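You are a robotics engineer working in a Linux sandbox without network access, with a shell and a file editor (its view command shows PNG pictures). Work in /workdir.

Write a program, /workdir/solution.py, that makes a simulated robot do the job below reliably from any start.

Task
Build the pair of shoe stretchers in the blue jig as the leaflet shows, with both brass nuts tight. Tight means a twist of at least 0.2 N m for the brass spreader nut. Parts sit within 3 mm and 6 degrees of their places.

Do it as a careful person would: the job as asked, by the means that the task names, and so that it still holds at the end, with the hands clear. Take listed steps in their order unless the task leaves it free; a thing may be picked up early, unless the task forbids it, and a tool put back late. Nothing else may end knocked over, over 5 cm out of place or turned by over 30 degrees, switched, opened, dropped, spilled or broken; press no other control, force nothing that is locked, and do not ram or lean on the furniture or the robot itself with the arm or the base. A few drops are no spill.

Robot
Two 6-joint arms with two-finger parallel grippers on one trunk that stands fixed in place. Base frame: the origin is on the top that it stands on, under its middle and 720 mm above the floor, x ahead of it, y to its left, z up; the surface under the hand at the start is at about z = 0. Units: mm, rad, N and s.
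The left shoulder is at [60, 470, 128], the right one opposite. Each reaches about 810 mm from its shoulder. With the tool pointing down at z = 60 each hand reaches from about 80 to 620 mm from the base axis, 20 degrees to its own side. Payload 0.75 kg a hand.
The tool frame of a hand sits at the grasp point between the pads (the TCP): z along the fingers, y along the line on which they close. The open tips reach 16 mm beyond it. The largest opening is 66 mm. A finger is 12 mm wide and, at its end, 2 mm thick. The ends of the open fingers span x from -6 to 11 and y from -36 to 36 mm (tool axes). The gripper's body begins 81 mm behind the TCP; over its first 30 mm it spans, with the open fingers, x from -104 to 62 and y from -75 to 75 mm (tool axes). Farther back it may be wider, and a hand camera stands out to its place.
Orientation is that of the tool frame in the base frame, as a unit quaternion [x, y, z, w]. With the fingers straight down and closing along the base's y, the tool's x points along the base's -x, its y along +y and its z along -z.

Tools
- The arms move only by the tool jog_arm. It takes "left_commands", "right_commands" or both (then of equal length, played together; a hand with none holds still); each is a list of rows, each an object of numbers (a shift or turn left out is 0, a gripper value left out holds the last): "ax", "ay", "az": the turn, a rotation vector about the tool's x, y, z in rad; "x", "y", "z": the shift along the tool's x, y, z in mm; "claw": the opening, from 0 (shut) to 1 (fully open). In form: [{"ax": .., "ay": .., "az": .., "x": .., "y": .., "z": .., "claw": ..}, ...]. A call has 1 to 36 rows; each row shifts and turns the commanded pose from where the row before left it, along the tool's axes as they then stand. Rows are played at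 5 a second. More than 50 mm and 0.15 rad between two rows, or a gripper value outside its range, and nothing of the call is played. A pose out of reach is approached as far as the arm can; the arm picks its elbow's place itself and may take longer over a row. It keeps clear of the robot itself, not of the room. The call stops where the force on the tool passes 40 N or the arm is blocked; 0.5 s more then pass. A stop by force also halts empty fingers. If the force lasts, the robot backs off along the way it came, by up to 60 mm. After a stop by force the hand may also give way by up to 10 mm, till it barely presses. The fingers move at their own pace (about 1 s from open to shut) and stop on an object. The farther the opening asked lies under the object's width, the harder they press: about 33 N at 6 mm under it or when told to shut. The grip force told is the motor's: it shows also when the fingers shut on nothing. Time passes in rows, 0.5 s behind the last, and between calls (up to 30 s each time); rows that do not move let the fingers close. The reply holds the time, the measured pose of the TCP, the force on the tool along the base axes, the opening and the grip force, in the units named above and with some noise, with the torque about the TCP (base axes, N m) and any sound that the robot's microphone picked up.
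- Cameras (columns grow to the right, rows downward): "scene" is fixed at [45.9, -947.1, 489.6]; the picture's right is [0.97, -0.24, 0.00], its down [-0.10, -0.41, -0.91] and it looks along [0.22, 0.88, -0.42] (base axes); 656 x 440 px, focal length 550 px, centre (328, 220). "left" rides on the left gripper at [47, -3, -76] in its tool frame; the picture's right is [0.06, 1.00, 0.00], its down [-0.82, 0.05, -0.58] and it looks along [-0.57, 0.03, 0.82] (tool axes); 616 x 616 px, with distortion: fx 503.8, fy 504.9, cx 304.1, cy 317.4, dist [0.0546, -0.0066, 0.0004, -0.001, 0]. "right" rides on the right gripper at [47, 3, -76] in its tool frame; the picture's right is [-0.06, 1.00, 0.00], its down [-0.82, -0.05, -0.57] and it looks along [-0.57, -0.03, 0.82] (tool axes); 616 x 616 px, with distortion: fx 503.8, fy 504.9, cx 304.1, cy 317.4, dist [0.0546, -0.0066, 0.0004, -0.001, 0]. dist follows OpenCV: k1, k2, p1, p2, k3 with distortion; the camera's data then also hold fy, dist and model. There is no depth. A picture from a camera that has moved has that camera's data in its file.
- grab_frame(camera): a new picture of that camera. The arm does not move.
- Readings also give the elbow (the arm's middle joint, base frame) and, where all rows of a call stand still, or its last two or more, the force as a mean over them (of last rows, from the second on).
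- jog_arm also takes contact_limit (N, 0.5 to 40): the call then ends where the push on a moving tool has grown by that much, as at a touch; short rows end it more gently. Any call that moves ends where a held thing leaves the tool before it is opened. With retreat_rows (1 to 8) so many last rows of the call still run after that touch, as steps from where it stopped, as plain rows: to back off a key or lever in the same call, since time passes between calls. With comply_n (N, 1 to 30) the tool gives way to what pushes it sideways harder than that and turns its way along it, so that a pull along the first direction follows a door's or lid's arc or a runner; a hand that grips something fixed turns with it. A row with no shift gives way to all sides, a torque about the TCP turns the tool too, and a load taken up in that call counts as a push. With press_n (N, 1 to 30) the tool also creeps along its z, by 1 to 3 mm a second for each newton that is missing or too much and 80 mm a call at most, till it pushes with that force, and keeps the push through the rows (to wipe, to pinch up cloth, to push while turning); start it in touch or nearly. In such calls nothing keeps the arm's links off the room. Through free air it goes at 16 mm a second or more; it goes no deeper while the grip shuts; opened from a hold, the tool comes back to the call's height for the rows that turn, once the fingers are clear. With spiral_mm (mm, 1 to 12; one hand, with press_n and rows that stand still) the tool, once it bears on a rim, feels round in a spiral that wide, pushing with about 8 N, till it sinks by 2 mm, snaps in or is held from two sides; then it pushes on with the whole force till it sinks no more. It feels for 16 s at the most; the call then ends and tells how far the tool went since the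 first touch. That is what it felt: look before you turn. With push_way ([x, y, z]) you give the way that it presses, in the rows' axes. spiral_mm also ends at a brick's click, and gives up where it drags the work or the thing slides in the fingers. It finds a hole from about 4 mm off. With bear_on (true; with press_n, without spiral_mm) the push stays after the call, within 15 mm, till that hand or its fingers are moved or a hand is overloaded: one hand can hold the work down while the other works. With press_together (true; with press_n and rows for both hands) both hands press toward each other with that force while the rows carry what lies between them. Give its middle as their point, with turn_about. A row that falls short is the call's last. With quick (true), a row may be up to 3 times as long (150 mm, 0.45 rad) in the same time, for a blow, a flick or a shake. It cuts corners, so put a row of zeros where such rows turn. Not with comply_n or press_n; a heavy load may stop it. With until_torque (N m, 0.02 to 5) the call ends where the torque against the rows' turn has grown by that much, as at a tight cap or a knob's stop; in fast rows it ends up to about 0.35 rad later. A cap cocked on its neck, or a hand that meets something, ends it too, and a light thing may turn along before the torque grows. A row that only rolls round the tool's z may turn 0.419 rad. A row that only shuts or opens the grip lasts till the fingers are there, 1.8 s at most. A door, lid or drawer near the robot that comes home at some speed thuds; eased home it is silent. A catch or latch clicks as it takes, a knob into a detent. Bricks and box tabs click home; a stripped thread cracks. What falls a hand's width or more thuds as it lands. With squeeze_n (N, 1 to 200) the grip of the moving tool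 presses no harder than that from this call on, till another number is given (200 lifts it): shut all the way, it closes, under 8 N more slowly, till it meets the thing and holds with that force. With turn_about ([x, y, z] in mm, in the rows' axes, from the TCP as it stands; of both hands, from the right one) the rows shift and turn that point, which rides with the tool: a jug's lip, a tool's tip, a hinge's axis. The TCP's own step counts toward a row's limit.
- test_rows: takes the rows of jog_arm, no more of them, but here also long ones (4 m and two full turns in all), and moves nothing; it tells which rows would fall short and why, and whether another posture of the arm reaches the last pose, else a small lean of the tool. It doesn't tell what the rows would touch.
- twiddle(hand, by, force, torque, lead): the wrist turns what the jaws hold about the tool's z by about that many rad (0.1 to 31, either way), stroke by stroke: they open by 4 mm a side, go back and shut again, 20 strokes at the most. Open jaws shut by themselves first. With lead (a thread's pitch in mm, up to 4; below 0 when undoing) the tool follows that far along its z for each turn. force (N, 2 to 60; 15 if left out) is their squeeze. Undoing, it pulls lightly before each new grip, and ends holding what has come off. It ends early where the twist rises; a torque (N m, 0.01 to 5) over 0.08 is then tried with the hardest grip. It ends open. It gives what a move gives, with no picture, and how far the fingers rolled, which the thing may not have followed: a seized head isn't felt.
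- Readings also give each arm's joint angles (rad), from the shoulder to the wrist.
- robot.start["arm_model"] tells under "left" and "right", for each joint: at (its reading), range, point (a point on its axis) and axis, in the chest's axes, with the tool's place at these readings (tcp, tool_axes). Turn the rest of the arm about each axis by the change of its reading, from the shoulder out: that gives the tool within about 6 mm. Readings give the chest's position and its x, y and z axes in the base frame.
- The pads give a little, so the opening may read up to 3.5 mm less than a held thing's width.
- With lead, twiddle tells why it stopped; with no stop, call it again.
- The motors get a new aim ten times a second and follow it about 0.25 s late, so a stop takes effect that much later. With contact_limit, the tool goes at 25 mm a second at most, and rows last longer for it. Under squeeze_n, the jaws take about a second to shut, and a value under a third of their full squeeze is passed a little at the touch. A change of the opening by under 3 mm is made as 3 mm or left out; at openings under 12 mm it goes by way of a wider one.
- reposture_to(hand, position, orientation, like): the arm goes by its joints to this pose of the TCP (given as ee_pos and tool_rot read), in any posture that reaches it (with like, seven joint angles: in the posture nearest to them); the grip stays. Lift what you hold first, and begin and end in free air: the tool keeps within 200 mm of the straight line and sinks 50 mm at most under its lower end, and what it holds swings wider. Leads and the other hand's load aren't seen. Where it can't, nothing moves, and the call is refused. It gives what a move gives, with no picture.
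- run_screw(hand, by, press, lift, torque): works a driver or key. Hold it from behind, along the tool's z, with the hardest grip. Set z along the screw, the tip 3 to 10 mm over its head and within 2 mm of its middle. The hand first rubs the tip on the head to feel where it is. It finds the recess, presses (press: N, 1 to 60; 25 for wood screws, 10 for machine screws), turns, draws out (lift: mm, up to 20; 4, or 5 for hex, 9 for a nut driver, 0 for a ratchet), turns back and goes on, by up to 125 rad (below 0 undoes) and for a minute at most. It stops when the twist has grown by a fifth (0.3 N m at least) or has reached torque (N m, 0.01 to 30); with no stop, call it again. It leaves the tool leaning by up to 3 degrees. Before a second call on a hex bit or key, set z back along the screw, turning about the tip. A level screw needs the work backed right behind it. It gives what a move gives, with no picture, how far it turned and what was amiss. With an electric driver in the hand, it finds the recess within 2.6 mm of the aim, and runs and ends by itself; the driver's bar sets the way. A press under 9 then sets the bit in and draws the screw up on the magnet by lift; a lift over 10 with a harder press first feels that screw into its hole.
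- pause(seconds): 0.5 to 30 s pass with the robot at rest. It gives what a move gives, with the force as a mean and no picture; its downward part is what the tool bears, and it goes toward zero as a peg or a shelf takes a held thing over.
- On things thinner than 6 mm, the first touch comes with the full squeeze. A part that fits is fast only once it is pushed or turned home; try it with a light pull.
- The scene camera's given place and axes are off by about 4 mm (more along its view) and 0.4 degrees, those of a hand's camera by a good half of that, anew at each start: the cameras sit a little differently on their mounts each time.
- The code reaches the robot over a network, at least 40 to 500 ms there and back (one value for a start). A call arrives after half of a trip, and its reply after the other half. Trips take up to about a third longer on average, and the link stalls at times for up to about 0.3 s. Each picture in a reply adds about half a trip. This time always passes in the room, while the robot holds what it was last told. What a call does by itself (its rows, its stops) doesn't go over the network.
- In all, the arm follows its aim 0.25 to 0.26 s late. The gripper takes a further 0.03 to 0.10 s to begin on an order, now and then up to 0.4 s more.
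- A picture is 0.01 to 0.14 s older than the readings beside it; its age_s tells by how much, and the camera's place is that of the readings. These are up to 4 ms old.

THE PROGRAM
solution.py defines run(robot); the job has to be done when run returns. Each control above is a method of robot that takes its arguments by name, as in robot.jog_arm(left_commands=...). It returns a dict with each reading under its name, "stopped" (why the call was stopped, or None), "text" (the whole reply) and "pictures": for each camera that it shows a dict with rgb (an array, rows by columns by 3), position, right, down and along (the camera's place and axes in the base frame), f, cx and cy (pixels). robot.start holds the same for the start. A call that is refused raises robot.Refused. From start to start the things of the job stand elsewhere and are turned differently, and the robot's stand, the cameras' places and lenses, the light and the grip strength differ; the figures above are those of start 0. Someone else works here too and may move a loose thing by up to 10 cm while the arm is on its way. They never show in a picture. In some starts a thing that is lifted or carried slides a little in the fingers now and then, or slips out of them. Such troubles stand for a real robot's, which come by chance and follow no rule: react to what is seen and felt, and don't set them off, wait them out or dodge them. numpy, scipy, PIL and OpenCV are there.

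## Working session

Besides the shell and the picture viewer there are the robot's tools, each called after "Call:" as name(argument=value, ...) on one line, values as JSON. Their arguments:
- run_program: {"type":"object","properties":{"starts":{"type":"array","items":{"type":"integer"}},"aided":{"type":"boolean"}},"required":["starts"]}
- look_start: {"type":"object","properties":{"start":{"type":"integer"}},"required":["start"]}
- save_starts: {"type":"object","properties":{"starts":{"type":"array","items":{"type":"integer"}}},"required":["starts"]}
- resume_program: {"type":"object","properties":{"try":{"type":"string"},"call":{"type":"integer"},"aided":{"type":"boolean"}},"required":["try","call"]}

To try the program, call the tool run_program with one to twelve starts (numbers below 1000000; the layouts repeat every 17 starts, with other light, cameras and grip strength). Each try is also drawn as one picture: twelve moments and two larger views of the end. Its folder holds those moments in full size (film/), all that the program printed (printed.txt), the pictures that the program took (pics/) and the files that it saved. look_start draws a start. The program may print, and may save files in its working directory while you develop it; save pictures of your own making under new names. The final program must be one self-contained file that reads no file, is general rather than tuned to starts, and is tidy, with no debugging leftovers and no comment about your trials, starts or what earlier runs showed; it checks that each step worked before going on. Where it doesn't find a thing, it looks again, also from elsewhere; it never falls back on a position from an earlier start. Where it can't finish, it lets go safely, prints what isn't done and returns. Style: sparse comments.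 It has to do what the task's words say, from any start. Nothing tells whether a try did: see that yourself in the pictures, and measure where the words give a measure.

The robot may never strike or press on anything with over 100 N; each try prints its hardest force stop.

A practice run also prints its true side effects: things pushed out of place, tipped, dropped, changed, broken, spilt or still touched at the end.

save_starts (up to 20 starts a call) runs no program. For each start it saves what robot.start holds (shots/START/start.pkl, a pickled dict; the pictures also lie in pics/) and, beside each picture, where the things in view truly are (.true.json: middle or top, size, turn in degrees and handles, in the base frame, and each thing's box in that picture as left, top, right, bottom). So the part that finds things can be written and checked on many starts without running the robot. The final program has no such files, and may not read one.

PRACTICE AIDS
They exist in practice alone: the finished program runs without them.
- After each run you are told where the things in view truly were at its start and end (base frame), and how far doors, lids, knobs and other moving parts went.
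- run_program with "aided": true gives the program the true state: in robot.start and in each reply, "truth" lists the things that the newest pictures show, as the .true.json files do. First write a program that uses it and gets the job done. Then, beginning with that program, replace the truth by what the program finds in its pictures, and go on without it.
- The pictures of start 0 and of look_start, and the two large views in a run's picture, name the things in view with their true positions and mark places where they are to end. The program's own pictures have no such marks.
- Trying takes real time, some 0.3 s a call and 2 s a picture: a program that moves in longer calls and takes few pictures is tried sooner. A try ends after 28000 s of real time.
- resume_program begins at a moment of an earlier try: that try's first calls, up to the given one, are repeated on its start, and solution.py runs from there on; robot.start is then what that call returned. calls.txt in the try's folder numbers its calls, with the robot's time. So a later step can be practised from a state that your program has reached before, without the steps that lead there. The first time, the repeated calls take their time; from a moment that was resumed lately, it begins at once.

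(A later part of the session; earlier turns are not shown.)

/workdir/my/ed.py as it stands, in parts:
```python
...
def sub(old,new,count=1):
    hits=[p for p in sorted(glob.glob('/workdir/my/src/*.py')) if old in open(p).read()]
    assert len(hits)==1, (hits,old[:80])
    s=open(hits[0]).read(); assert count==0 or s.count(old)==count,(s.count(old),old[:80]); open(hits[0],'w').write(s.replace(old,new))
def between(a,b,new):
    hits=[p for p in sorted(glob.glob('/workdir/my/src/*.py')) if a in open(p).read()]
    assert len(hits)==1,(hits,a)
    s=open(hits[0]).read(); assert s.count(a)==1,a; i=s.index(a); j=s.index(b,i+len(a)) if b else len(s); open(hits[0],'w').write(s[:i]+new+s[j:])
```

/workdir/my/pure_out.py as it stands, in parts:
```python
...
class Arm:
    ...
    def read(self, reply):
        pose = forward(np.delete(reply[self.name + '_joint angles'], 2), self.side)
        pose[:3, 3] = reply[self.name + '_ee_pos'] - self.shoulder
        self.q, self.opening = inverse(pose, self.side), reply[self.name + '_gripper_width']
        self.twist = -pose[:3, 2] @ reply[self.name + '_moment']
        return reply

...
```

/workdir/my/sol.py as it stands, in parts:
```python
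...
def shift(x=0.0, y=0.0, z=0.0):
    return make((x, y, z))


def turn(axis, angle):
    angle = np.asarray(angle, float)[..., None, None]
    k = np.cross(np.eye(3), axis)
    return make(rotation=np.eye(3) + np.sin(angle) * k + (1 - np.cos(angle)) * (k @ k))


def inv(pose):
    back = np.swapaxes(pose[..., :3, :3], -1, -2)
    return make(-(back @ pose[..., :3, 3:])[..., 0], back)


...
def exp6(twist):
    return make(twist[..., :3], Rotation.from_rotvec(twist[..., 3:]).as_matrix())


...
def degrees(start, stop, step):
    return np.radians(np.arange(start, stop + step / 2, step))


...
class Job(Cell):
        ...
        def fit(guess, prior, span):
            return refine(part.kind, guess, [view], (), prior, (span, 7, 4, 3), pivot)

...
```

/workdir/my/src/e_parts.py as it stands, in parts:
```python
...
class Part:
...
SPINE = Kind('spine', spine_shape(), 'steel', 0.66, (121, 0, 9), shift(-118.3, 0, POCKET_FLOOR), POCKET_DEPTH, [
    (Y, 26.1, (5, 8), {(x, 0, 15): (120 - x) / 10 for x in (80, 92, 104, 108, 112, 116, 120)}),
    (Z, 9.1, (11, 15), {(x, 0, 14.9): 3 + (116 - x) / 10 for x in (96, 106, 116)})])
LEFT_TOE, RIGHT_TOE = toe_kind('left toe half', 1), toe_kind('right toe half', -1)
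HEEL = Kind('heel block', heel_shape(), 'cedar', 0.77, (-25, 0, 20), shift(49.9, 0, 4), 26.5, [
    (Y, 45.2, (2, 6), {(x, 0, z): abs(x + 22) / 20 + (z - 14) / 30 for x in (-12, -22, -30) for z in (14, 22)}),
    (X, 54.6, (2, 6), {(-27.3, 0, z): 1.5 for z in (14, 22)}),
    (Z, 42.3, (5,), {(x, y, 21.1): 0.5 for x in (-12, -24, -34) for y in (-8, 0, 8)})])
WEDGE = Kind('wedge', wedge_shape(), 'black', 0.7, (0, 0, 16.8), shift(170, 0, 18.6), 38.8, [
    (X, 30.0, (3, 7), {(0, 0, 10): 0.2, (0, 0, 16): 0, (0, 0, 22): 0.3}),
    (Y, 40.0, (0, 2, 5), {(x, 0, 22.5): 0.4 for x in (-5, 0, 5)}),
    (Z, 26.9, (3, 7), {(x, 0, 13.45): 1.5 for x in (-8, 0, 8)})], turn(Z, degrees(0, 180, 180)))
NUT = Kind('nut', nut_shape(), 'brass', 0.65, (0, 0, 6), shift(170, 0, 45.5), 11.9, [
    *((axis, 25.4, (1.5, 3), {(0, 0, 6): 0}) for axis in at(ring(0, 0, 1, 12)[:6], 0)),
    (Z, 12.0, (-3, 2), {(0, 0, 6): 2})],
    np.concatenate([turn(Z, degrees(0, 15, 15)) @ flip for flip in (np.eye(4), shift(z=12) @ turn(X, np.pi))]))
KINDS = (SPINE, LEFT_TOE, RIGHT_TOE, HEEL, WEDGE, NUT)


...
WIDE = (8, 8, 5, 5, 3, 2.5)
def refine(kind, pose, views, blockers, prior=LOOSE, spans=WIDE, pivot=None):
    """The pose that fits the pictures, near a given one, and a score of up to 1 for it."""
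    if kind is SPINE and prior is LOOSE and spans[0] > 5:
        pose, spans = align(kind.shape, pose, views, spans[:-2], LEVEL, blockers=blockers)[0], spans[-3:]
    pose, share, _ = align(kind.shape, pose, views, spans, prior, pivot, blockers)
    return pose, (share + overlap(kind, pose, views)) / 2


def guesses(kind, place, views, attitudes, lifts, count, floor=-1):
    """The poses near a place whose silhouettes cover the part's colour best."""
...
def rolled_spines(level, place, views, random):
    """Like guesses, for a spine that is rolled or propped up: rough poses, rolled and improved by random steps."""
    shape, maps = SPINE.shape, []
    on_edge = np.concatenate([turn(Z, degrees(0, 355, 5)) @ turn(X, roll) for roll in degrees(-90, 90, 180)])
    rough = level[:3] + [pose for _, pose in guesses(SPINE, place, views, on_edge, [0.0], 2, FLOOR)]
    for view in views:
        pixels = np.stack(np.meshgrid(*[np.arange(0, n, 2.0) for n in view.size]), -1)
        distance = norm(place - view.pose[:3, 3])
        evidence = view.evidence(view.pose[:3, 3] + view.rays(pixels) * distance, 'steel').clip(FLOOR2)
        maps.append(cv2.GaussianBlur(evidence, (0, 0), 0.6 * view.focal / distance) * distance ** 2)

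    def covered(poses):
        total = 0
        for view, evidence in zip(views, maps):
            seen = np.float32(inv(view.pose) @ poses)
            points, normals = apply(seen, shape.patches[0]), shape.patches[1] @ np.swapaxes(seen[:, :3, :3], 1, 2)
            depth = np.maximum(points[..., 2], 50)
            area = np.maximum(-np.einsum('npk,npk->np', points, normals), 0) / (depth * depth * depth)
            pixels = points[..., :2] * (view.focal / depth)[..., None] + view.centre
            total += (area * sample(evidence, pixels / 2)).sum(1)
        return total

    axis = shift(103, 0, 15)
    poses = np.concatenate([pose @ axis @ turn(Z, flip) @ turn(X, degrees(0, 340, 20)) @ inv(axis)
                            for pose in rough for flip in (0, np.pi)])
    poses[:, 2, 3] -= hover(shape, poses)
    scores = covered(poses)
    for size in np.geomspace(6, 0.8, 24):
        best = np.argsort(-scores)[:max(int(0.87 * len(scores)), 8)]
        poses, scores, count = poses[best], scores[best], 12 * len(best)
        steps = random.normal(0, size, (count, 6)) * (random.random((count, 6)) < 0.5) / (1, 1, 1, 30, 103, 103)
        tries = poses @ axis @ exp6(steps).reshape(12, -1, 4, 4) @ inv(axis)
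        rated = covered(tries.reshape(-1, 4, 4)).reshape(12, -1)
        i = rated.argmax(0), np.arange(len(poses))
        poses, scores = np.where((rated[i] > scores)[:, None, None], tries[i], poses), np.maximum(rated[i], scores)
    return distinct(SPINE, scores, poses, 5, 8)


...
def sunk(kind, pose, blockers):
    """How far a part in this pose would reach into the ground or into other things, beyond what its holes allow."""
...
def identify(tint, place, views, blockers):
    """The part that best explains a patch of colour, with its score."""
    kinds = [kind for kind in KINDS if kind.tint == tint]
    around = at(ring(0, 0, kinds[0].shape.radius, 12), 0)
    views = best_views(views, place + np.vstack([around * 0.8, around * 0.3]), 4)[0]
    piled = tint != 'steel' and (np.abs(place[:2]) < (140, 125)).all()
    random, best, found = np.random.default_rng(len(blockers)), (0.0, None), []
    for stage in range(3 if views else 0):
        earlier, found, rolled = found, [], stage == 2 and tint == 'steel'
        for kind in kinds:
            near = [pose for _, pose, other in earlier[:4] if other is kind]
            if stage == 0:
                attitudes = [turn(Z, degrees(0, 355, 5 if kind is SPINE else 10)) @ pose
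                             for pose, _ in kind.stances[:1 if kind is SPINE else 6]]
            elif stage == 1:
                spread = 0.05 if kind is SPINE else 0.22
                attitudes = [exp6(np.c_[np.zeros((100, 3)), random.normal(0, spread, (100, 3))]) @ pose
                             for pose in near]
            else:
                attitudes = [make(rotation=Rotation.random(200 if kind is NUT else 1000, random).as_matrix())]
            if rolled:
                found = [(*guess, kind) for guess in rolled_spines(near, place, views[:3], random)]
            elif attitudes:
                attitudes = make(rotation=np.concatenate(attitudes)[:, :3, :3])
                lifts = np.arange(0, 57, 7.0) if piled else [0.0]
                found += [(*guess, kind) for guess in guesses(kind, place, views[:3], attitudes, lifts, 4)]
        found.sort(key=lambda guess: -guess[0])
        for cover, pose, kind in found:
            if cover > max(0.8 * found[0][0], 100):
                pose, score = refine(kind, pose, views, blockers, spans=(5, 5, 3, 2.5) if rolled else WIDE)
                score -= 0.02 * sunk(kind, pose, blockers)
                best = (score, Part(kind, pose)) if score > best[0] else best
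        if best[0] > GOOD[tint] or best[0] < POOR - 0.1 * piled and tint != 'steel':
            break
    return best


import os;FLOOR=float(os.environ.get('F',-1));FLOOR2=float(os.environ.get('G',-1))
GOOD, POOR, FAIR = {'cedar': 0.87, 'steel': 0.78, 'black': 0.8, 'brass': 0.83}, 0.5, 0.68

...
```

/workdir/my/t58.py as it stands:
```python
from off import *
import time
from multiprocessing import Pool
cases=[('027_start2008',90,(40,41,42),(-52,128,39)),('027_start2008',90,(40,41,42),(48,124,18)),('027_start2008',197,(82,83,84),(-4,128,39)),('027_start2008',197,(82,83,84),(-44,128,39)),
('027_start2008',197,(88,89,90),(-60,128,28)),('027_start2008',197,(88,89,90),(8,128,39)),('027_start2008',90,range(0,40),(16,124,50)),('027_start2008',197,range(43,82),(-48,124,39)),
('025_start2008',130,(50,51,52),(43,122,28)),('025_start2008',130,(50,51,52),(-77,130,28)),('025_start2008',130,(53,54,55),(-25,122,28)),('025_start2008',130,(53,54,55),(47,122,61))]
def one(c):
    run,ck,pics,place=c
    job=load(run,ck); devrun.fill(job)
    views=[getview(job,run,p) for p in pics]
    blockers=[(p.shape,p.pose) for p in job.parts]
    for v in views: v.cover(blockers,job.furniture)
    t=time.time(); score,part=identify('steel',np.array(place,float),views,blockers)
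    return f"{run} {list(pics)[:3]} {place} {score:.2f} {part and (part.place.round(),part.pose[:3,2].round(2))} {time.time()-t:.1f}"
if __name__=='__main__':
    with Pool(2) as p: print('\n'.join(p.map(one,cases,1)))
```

```bash
cd /workdir/my; python3 - <<'E'
from ed import *
sub("guesses(SPINE, place, views, on_edge, [0.0], 2, FLOOR)]","guesses(SPINE, place, views, on_edge, [0.0], 2, floor=-0.3)]")
sub("'steel').clip(FLOOR2)","'steel')")
sub("import os;FLOOR=float(os.environ.get('F',-1));FLOOR2=float(os.environ.get('G',-1))\n","")
between("""        for cover, pose, kind in found:
""","""        if best[0] > GOOD[tint] or""","""        for cover, pose, kind in found:
            if cover > max(0.8 * found[0][0], 100):
                best = max(best, rated(kind, pose, (5, 5, 3, 2.5) if rolled else WIDE), key=lambda fit: fit[0])
        for _ in range(12 if rolled and 0.35 < best[0] < GOOD[tint] else 0):
            jolt = SPINE_AXIS @ exp6(random.normal(0, (1, 2.5, 1.5, 0.12, 0.01, 0.02))) @ inv(SPINE_AXIS)
            best = max(best, rated(SPINE, best[1].pose @ jolt, (5, 5, 3, 2.5)), key=lambda fit: fit[0])
""")
sub("""    random, best, found = np.random.default_rng(len(blockers)), (0.0, None), []
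""","""    random, best, found = np.random.default_rng(len(blockers)), (0.0, None), []

    def rated(kind, guess, spans):
        pose, score = refine(kind, guess, views, blockers, spans=spans)
        return score - 0.02 * sunk(kind, pose, blockers), Part(kind, pose)

""")
sub("""    axis = shift(103, 0, 15)
    poses = np.concatenate([pose @ axis @ turn(Z, flip) @ turn(X, degrees(0, 340, 20)) @ inv(axis)
""","""    poses = np.concatenate([pose @ SPINE_AXIS @ turn(Z, flip) @ turn(X, degrees(0, 340, 20)) @ inv(SPINE_AXIS)
""")
sub("tries = poses @ axis @ exp6(steps).reshape(12, -1, 4, 4) @ inv(axis)","tries = poses @ SPINE_AXIS @ exp6(steps).reshape(12, -1, 4, 4) @ inv(SPINE_AXIS)")
sub("KINDS = (SPINE, LEFT_TOE, RIGHT_TOE, HEEL, WEDGE, NUT)\n","KINDS, SPINE_AXIS = (SPINE, LEFT_TOE, RIGHT_TOE, HEEL, WEDGE, NUT), shift(103, 0, 15)\n")
E
./build.sh; python3 t58.py; sed -n '/^def identify/,/^GOOD/p' src/e_parts.py
```

```text
027_start2008 [40, 41, 42] (-52, 128, 39) 0.44 (array([ -7., 111.,  35.]), array([-0.02, -1.  , -0.03])) 5.3
027_start2008 [40, 41, 42] (48, 124, 18) 0.47 (array([ -6., 114.,  30.]), array([ 0.03, -0.97, -0.23])) 5.2
027_start2008 [82, 83, 84] (-4, 128, 39) 0.51 (array([ -6., 114.,  31.]), array([ 0.03, -0.99, -0.17])) 4.9
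027_start2008 [82, 83, 84] (-44, 128, 39) 0.50 (array([ -6., 114.,  31.]), array([ 0.03, -0.99, -0.17])) 4.9
027_start2008 [88, 89, 90] (-60, 128, 28) 0.55 (array([ -6., 113.,  32.]), array([ 0.03, -0.98, -0.2 ])) 5.0
027_start2008 [88, 89, 90] (8, 128, 39) 0.55 (array([ -6., 113.,  32.]), array([ 0.03, -0.98, -0.2 ])) 5.0
027_start2008 [0, 1, 2] (16, 124, 50) 0.54 (array([ -6., 113.,  31.]), array([ 0.03, -0.98, -0.19])) 5.1
027_start2008 [43, 44, 45] (-48, 124, 39) 0.45 (array([ -6., 113.,  32.]), array([ 0.03, -0.99, -0.1 ])) 5.0
025_start2008 [50, 51, 52] (43, 122, 28) 0.57 (array([ -8., 107.,  32.]), array([-0.04, -0.98, -0.21])) 5.1
025_start2008 [50, 51, 52] (-77, 130, 28) 0.54 (array([ -8., 107.,  32.]), array([-0.04, -0.98, -0.21])) 5.2
025_start2008 [53, 54, 55] (-25, 122, 28) 0.58 (array([ -8., 107.,  32.]), array([-0.05, -0.98, -0.18])) 5.0
025_start2008 [53, 54, 55] (47, 122, 61) 0.58 (array([ -8., 107.,  32.]), array([-0.05, -0.98, -0.18])) 5.0
def identify(tint, place, views, blockers):
    """The part that best explains a patch of colour, with its score."""
    kinds = [kind for kind in KINDS if kind.tint == tint]
    around = at(ring(0, 0, kinds[0].shape.radius, 12), 0)
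    views = best_views(views, place + np.vstack([around * 0.8, around * 0.3]), 4)[0]
    piled = tint != 'steel' and (np.abs(place[:2]) < (140, 125)).all()
    random, best, found = np.random.default_rng(len(blockers)), (0.0, None), []

    def rated(kind, guess, spans):
        pose, score = refine(kind, guess, views, blockers, spans=spans)
        return score - 0.02 * sunk(kind, pose, blockers), Part(kind, pose)

    for stage in range(3 if views else 0):
        earlier, found, rolled = found, [], stage == 2 and tint == 'steel'
        for kind in kinds:
            near = [pose for _, pose, other in earlier[:4] if other is kind]
            if stage == 0:
                attitudes = [turn(Z, degrees(0, 355, 5 if kind is SPINE else 10)) @ pose
                             for pose, _ in kind.stances[:1 if kind is SPINE else 6]]
            elif stage == 1:
                spread = 0.05 if kind is SPINE else 0.22
                attitudes = [exp6(np.c_[np.zeros((100, 3)), random.normal(0, spread, (100, 3))]) @ pose
                             for pose in near]
            else:
                attitudes = [make(rotation=Rotation.random(200 if kind is NUT else 1000, random).as_matrix())]
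            if rolled:
                found = [(*guess, kind) for guess in rolled_spines(near, place, views[:3], random)]
            elif attitudes:
                attitudes = make(rotation=np.concatenate(attitudes)[:, :3, :3])
                lifts = np.arange(0, 57, 7.0) if piled else [0.0]
                found += [(*guess, kind) for guess in guesses(kind, place, views[:3], attitudes, lifts, 4)]
        found.sort(key=lambda guess: -guess[0])
        for cover, pose, kind in found:
            if cover > max(0.8 * found[0][0], 100):
                best = max(best, rated(kind, pose, (5, 5, 3, 2.5) if rolled else WIDE), key=lambda fit: fit[0])
        for _ in range(12 if rolled and 0.35 < best[0] < GOOD[tint] else 0):
            jolt = SPINE_AXIS @ exp6(random.normal(0, (1, 2.5, 1.5, 0.12, 0.01, 0.02))) @ inv(SPINE_AXIS)
            best = max(best, rated(SPINE, best[1].pose @ jolt, (5, 5, 3, 2.5)), key=lambda fit: fit[0])
        if best[0] > GOOD[tint] or best[0] < POOR - 0.1 * piled and tint != 'steel':
            break
    return best


GOOD, POOR, FAIR = {'cedar': 0.87, 'steel': 0.78, 'black': 0.8, 'brass': 0.83}, 0.5, 0.68
```

```bash
cd /workdir/my; python3 pure.py; diff <(cat pure_024.py) pure_out.py; cat replay.py; ls ../runs | grep ^023
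```

```text
2116 lines; longer than 130: 0 max 120
848c848,850
<         found = []
---
>         found, slants = [], [(angle, 0 if self is NUT else PAD_MIDDLE) for angle in degrees(0, 345, 15)]
>         if self is NUT:
>             slants += [(angle, 4) for angle in np.radians([50, 130, 230, 310])]
852,854c854,855
<             for place, depth, angle, flip in itertools.product(places, depths, degrees(0, 345, 15), (0, np.pi)):
<                 grip = (make(place) @ frame @ turn(Y, angle) @ turn(Z, flip)
<                         @ shift(0 if self is NUT else -PAD_MIDDLE, 0, depth - FINGERTIP))
---
>             for place, depth, (angle, aside), flip in itertools.product(places, depths, slants, (0, np.pi)):
>                 grip = make(place) @ frame @ turn(Y, angle) @ turn(Z, flip) @ shift(-aside, 0, depth - FINGERTIP)
882c883
<         self.taken, self.stud_offset = pose, np.zeros(3)
---
>         self.taken, self.stud_offset, self.spins, self.reversed = pose, np.zeros(3), 0, False
917c918
< KINDS = (SPINE, LEFT_TOE, RIGHT_TOE, HEEL, WEDGE, NUT)
---
> KINDS, SPINE_AXIS = (SPINE, LEFT_TOE, RIGHT_TOE, HEEL, WEDGE, NUT), shift(103, 0, 15)
999c1000
< def guesses(kind, place, views, attitudes, lifts, count):
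---
> def guesses(kind, place, views, attitudes, lifts, count, floor=-1):
1003c1004
<     maps = [likeness(view, square(make(place), cell, half + reach), kind) for view in views]
---
>     maps = [likeness(view, square(make(place), cell, half + reach), kind).clip(floor) for view in views]
1039c1040
<     """Like guesses, for a spine that is rolled or propped up: level poses, rolled and improved by random steps."""
---
>     """Like guesses, for a spine that is rolled or propped up: rough poses, rolled and improved by random steps."""
1040a1042,1043
>     on_edge = np.concatenate([turn(Z, degrees(0, 355, 5)) @ turn(X, roll) for roll in degrees(-90, 90, 180)])
>     rough = level[:3] + [pose for _, pose in guesses(SPINE, place, views, on_edge, [0.0], 2, floor=-0.3)]
1058,1060c1061,1062
<     axis = shift(103, 0, 15)
<     poses = np.concatenate([pose @ axis @ turn(Z, flip) @ turn(X, degrees(0, 340, 20)) @ inv(axis)
<                             for pose in level[:3] for flip in (0, np.pi)])
---
>     poses = np.concatenate([pose @ SPINE_AXIS @ turn(Z, flip) @ turn(X, degrees(0, 340, 20)) @ inv(SPINE_AXIS)
>                             for pose in rough for flip in (0, np.pi)])
1067c1069
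<         tries = poses @ axis @ exp6(steps).reshape(12, -1, 4, 4) @ inv(axis)
---
>         tries = poses @ SPINE_AXIS @ exp6(steps).reshape(12, -1, 4, 4) @ inv(SPINE_AXIS)
1085c1087,1088
<     points, depths = apply(pose, kind.shape.surface[::3]), [0, -hover(kind.shape, pose) - 1 - 3 * (kind is SPINE)]
---
>     points = apply(pose, kind.shape.surface)
>     depths = [0, (ground(points) - points[:, 2]).max() - 1 - 3 * (kind is SPINE)]
1087c1090
<         local = apply(inv(place), points)
---
>         local = apply(inv(place), points[::3])
1099a1103,1107
> 
>     def rated(kind, guess, spans):
>         pose, score = refine(kind, guess, views, blockers, spans=spans)
>         return score - 0.02 * sunk(kind, pose, blockers), Part(kind, pose)
> 
1122,1125c1130,1134
<                 pose, score = refine(kind, pose, views, blockers, spans=(5, 5, 3, 2.5) if rolled else WIDE)
<                 score -= 0.02 * sunk(kind, pose, blockers)
<                 best = (score, Part(kind, pose)) if score > best[0] else best
<         if best[0] > GOOD[tint] or best[0] < POOR - 0.1 * (piled or tint == 'steel'):
---
>                 best = max(best, rated(kind, pose, (5, 5, 3, 2.5) if rolled else WIDE), key=lambda fit: fit[0])
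>         for _ in range(12 if rolled and 0.35 < best[0] < GOOD[tint] else 0):
>             jolt = SPINE_AXIS @ exp6(random.normal(0, (1, 2.5, 1.5, 0.12, 0.01, 0.02))) @ inv(SPINE_AXIS)
>             best = max(best, rated(SPINE, best[1].pose @ jolt, (5, 5, 3, 2.5)), key=lambda fit: fit[0])
>         if best[0] > GOOD[tint] or best[0] < POOR - 0.1 * piled and tint != 'steel':
1133,1134c1142,1144
< def discover(views, parts, furniture, places):
<     """Add to the parts whatever else the pictures show over these places, given as a grid."""
---
> def discover(views, parts, furniture, places, zeal):
>     """Add to the parts whatever else shows over this grid of places. Gives the places that remain unexplained."""
>     unexplained = []
1136,1137c1146,1147
<         tried, misses, changed = np.zeros(places.shape[:2], bool), 0, True
<         while misses < 3:
---
>         tried, misses, changed = (tint == 'steel') & (np.abs(places[..., 1]) > TABLE_EDGE - 25), 0, True
>         while misses < 3 + zeal:
1145c1155
<             if (maps * ~tried).max() < (0.55 if complete else 0.3):
---
>             if (maps * ~tried).max() < (0.55 if complete else 0.3 - 0.05 * zeal):
1149c1159,1160
<             changed = score > FAIR and (score > GOOD[tint] or sum(other.kind is part.kind for other in parts) < 2)
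---
>             lacking = part and sum(other.kind is part.kind for other in parts) < 2
>             changed = score > (FAIR - 0.05 * zeal if lacking else GOOD[tint])
1154c1165,1166
<                 misses += 1
---
>                 misses, unexplained = misses + 1, unexplained + [place] * (not complete)
>     return unexplained
1436,1437c1448,1450
<     stances = np.array([pose for pose, tipping in part.kind.stances if tipping > (0.5 if askew else 0.3)])
<     yaws = turn(Z, degrees(0, 15, 15) if part.kind is NUT else degrees(0, 330, 30))
---
>     least = 0.5 if askew else 0 if part.reversed else 0.3
>     stances = np.array([pose for pose, tipping in part.kind.stances if tipping > least])
>     yaws = turn(Z, degrees(0, 15, 15) if part.kind is NUT and least else degrees(0, 330, 30))
1463a1477,1478
>     elif part.reversed:
>         goals = goals[goals[:, 2, 2] < 0]
1472c1487,1488
<         cost[1:first, :, norm(grips[:, :2, 2]) > 0.3] = np.inf
---
>         on_stud = part.reversed and not holder and ground(part.place) == JIG_TOP
>         cost[0 if on_stud else 1:first, :, norm(grips[:, :2, 2]) > 0.3] = np.inf
1476c1492
<     while len(openings) < 400:
---
>     while len(openings) < 500:
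1507c1523,1524
<             cost[node, :, g] += 0.25 * max(5 - gap, 0) ** 2 if gap > needed else np.inf
---
>             choosy = len(openings) < 300
>             cost[node, :, g] += choosy * 0.25 * max(5 - gap, 0) ** 2 if gap > needed else np.inf
1579c1596
<         if not sits(part, self.support(part.kind, station)):
---
>         if not sits(part, self.support(part.kind, station)) or part.reversed and part.pose[2, 2] > 0:
1583c1600
<         part.station = station
---
>         part.station, part.reversed = station, False
1621a1639,1643
>     @property
>     def zeal(self):
>         """From 0 to 4, how faint a sight is followed up. It grows when the table has to be searched again."""
>         return np.clip(self.searches - 1, 0, 4)
> 
1642c1664,1665
<                 other.looks = part.looks
---
>                 other.looks, other.reversed = part.looks, part.reversed
>                 other.pose = max(other.pose @ other.kind.twins, key=lambda twin: twin[:3, 2] @ part.pose[:3, 2])
1644c1667
<             elif score > (POOR if part.station else FAIR - 0.08):
---
>             elif score > (POOR if part.station else FAIR - 0.08 - 0.05 * self.zeal):
1675c1698
<         """Bring the list of parts up to date with new pictures."""
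---
>         """Bring the list of parts up to date with new pictures. Gives the places that remain unexplained."""
1683c1706
<         discover(views, self.parts, self.furniture, places)
---
>         unexplained = discover(views, self.parts, self.furniture, places, self.zeal)
1684a1708
>         return unexplained
1716c1740
<         self.review(views, grid_around(np.array([-20, 0]), 280, 520))
---
>         self.unsure += self.review(views, grid_around(np.array([-20, 0]), 280, 520))[:self.zeal][::-1]
1936c1960
<         arm, idle, stops = self.arms[nut.station < 0], [], []
---
>         arm, idle, stops, spins = self.arms[nut.station < 0], [], [], 0
1945a1970
>                 down = self.rise(nut, nut.station) < 0.15
1947a1973
>                 spins += down and turned > 3 and not stops
1953a1980,1982
>             if spins > 3:
>                 break
>         nut.spins += spins
1955a1985,1990
>     def reverse_free_nuts(self):
>         """A nut that lies on its wedge and still spins has not taken the thread. It is to go on the other way up."""
>         for part in self.parts:
>             if part.spins > 7 and part.station and self.rise(part, part.station) < 2.2:
>                 part.station, part.spins, part.reversed = None, 0, True
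> 
1978a2014
>         self.reverse_free_nuts()
import sys,os
import dev,devrun
run='/workdir/runs/'+sys.argv[1]; os.chdir(run); dev.LOGFILE='replay.txt'
if os.path.exists('replay.txt'): os.remove('replay.txt')
devrun.run(dev.Player(run,int(sys.argv[2]) if len(sys.argv)>2 else 10**9),t=1e9,trouble=99,drops=int(os.environ.get('DROPS',0)))
023_start39
023_start42
023_start47
023_start48
023_start50
023_start51
023_start55
023_start56
023_start58
023_start61
023_start64
023_start66
```

```bash
cd /workdir/my; (timeout 560 python3 replay.py 023_start58 &  timeout 560 python3 replay.py 023_start39; wait); for r in 023_start58 023_start39; do tail -3 ../runs/$r/replay.txt | cut -c1-200; tail -2 ../runs/$r/log.txt | cut -c1-100; done
```

```text
[1118 p215 t1842] arrived right 1.0 [-3.   0.  -0.8] [0.5804, -0.2883, 1.911, 0.005, 1.5153, 0.5714] [-0.0075, 0.0003, -0.003, -0.002, 0.0062, 0.0108] [-0.3726, -0.8393, 0.9062, 0.0676, 0.0751, 3.1142
[1118 p215 t1842] DONE []
[1118 p215 t1842] cpu 136.769236476
[1118 p215 t1842] DONE []
[1118 p215 t1842] cpu 166.672706264
[1052 p178 t1683] arrived right 1.0 [-2.2 -1.9 -6. ] [0.571, -0.2856, 1.9265, 0.007, 1.5022, 0.565] [0.0019, -0.0023, -0.0185, -0.004, 0.0193, 0.0172] [-0.4253, -0.8954, 1.0079, 0.1184, 0.0632, 3.4202
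[1052 p178 t1683] DONE []
[1052 p178 t1683] cpu 144.047563691
[1052 p178 t1683] DONE []
[1052 p178 t1683] cpu 175.359162696
```

```bash
cd /workdir/my; cp -r src src_028; cp pure_out.py pure_028.py; cp pure_028.py ../solution.py; grep -n -E "LOG|open\(|pickle|import " ../solution.py | head -20; python3 -c "import ast;ast.parse(open('/workdir/solution.py').read())"; python3 -c "print([(s,s%17) for s in range(3005,3017)])"
```

```text
7:import collections
8:import contextlib
9:import functools
10:import itertools
12:import cv2
13:import numpy as np
14:from scipy.spatial import ConvexHull
15:from scipy.spatial.transform import Rotation
[(3005, 13), (3006, 14), (3007, 15), (3008, 16), (3009, 0), (3010, 1), (3011, 2), (3012, 3), (3013, 4), (3014, 5), (3015, 6), (3016, 7)]
```

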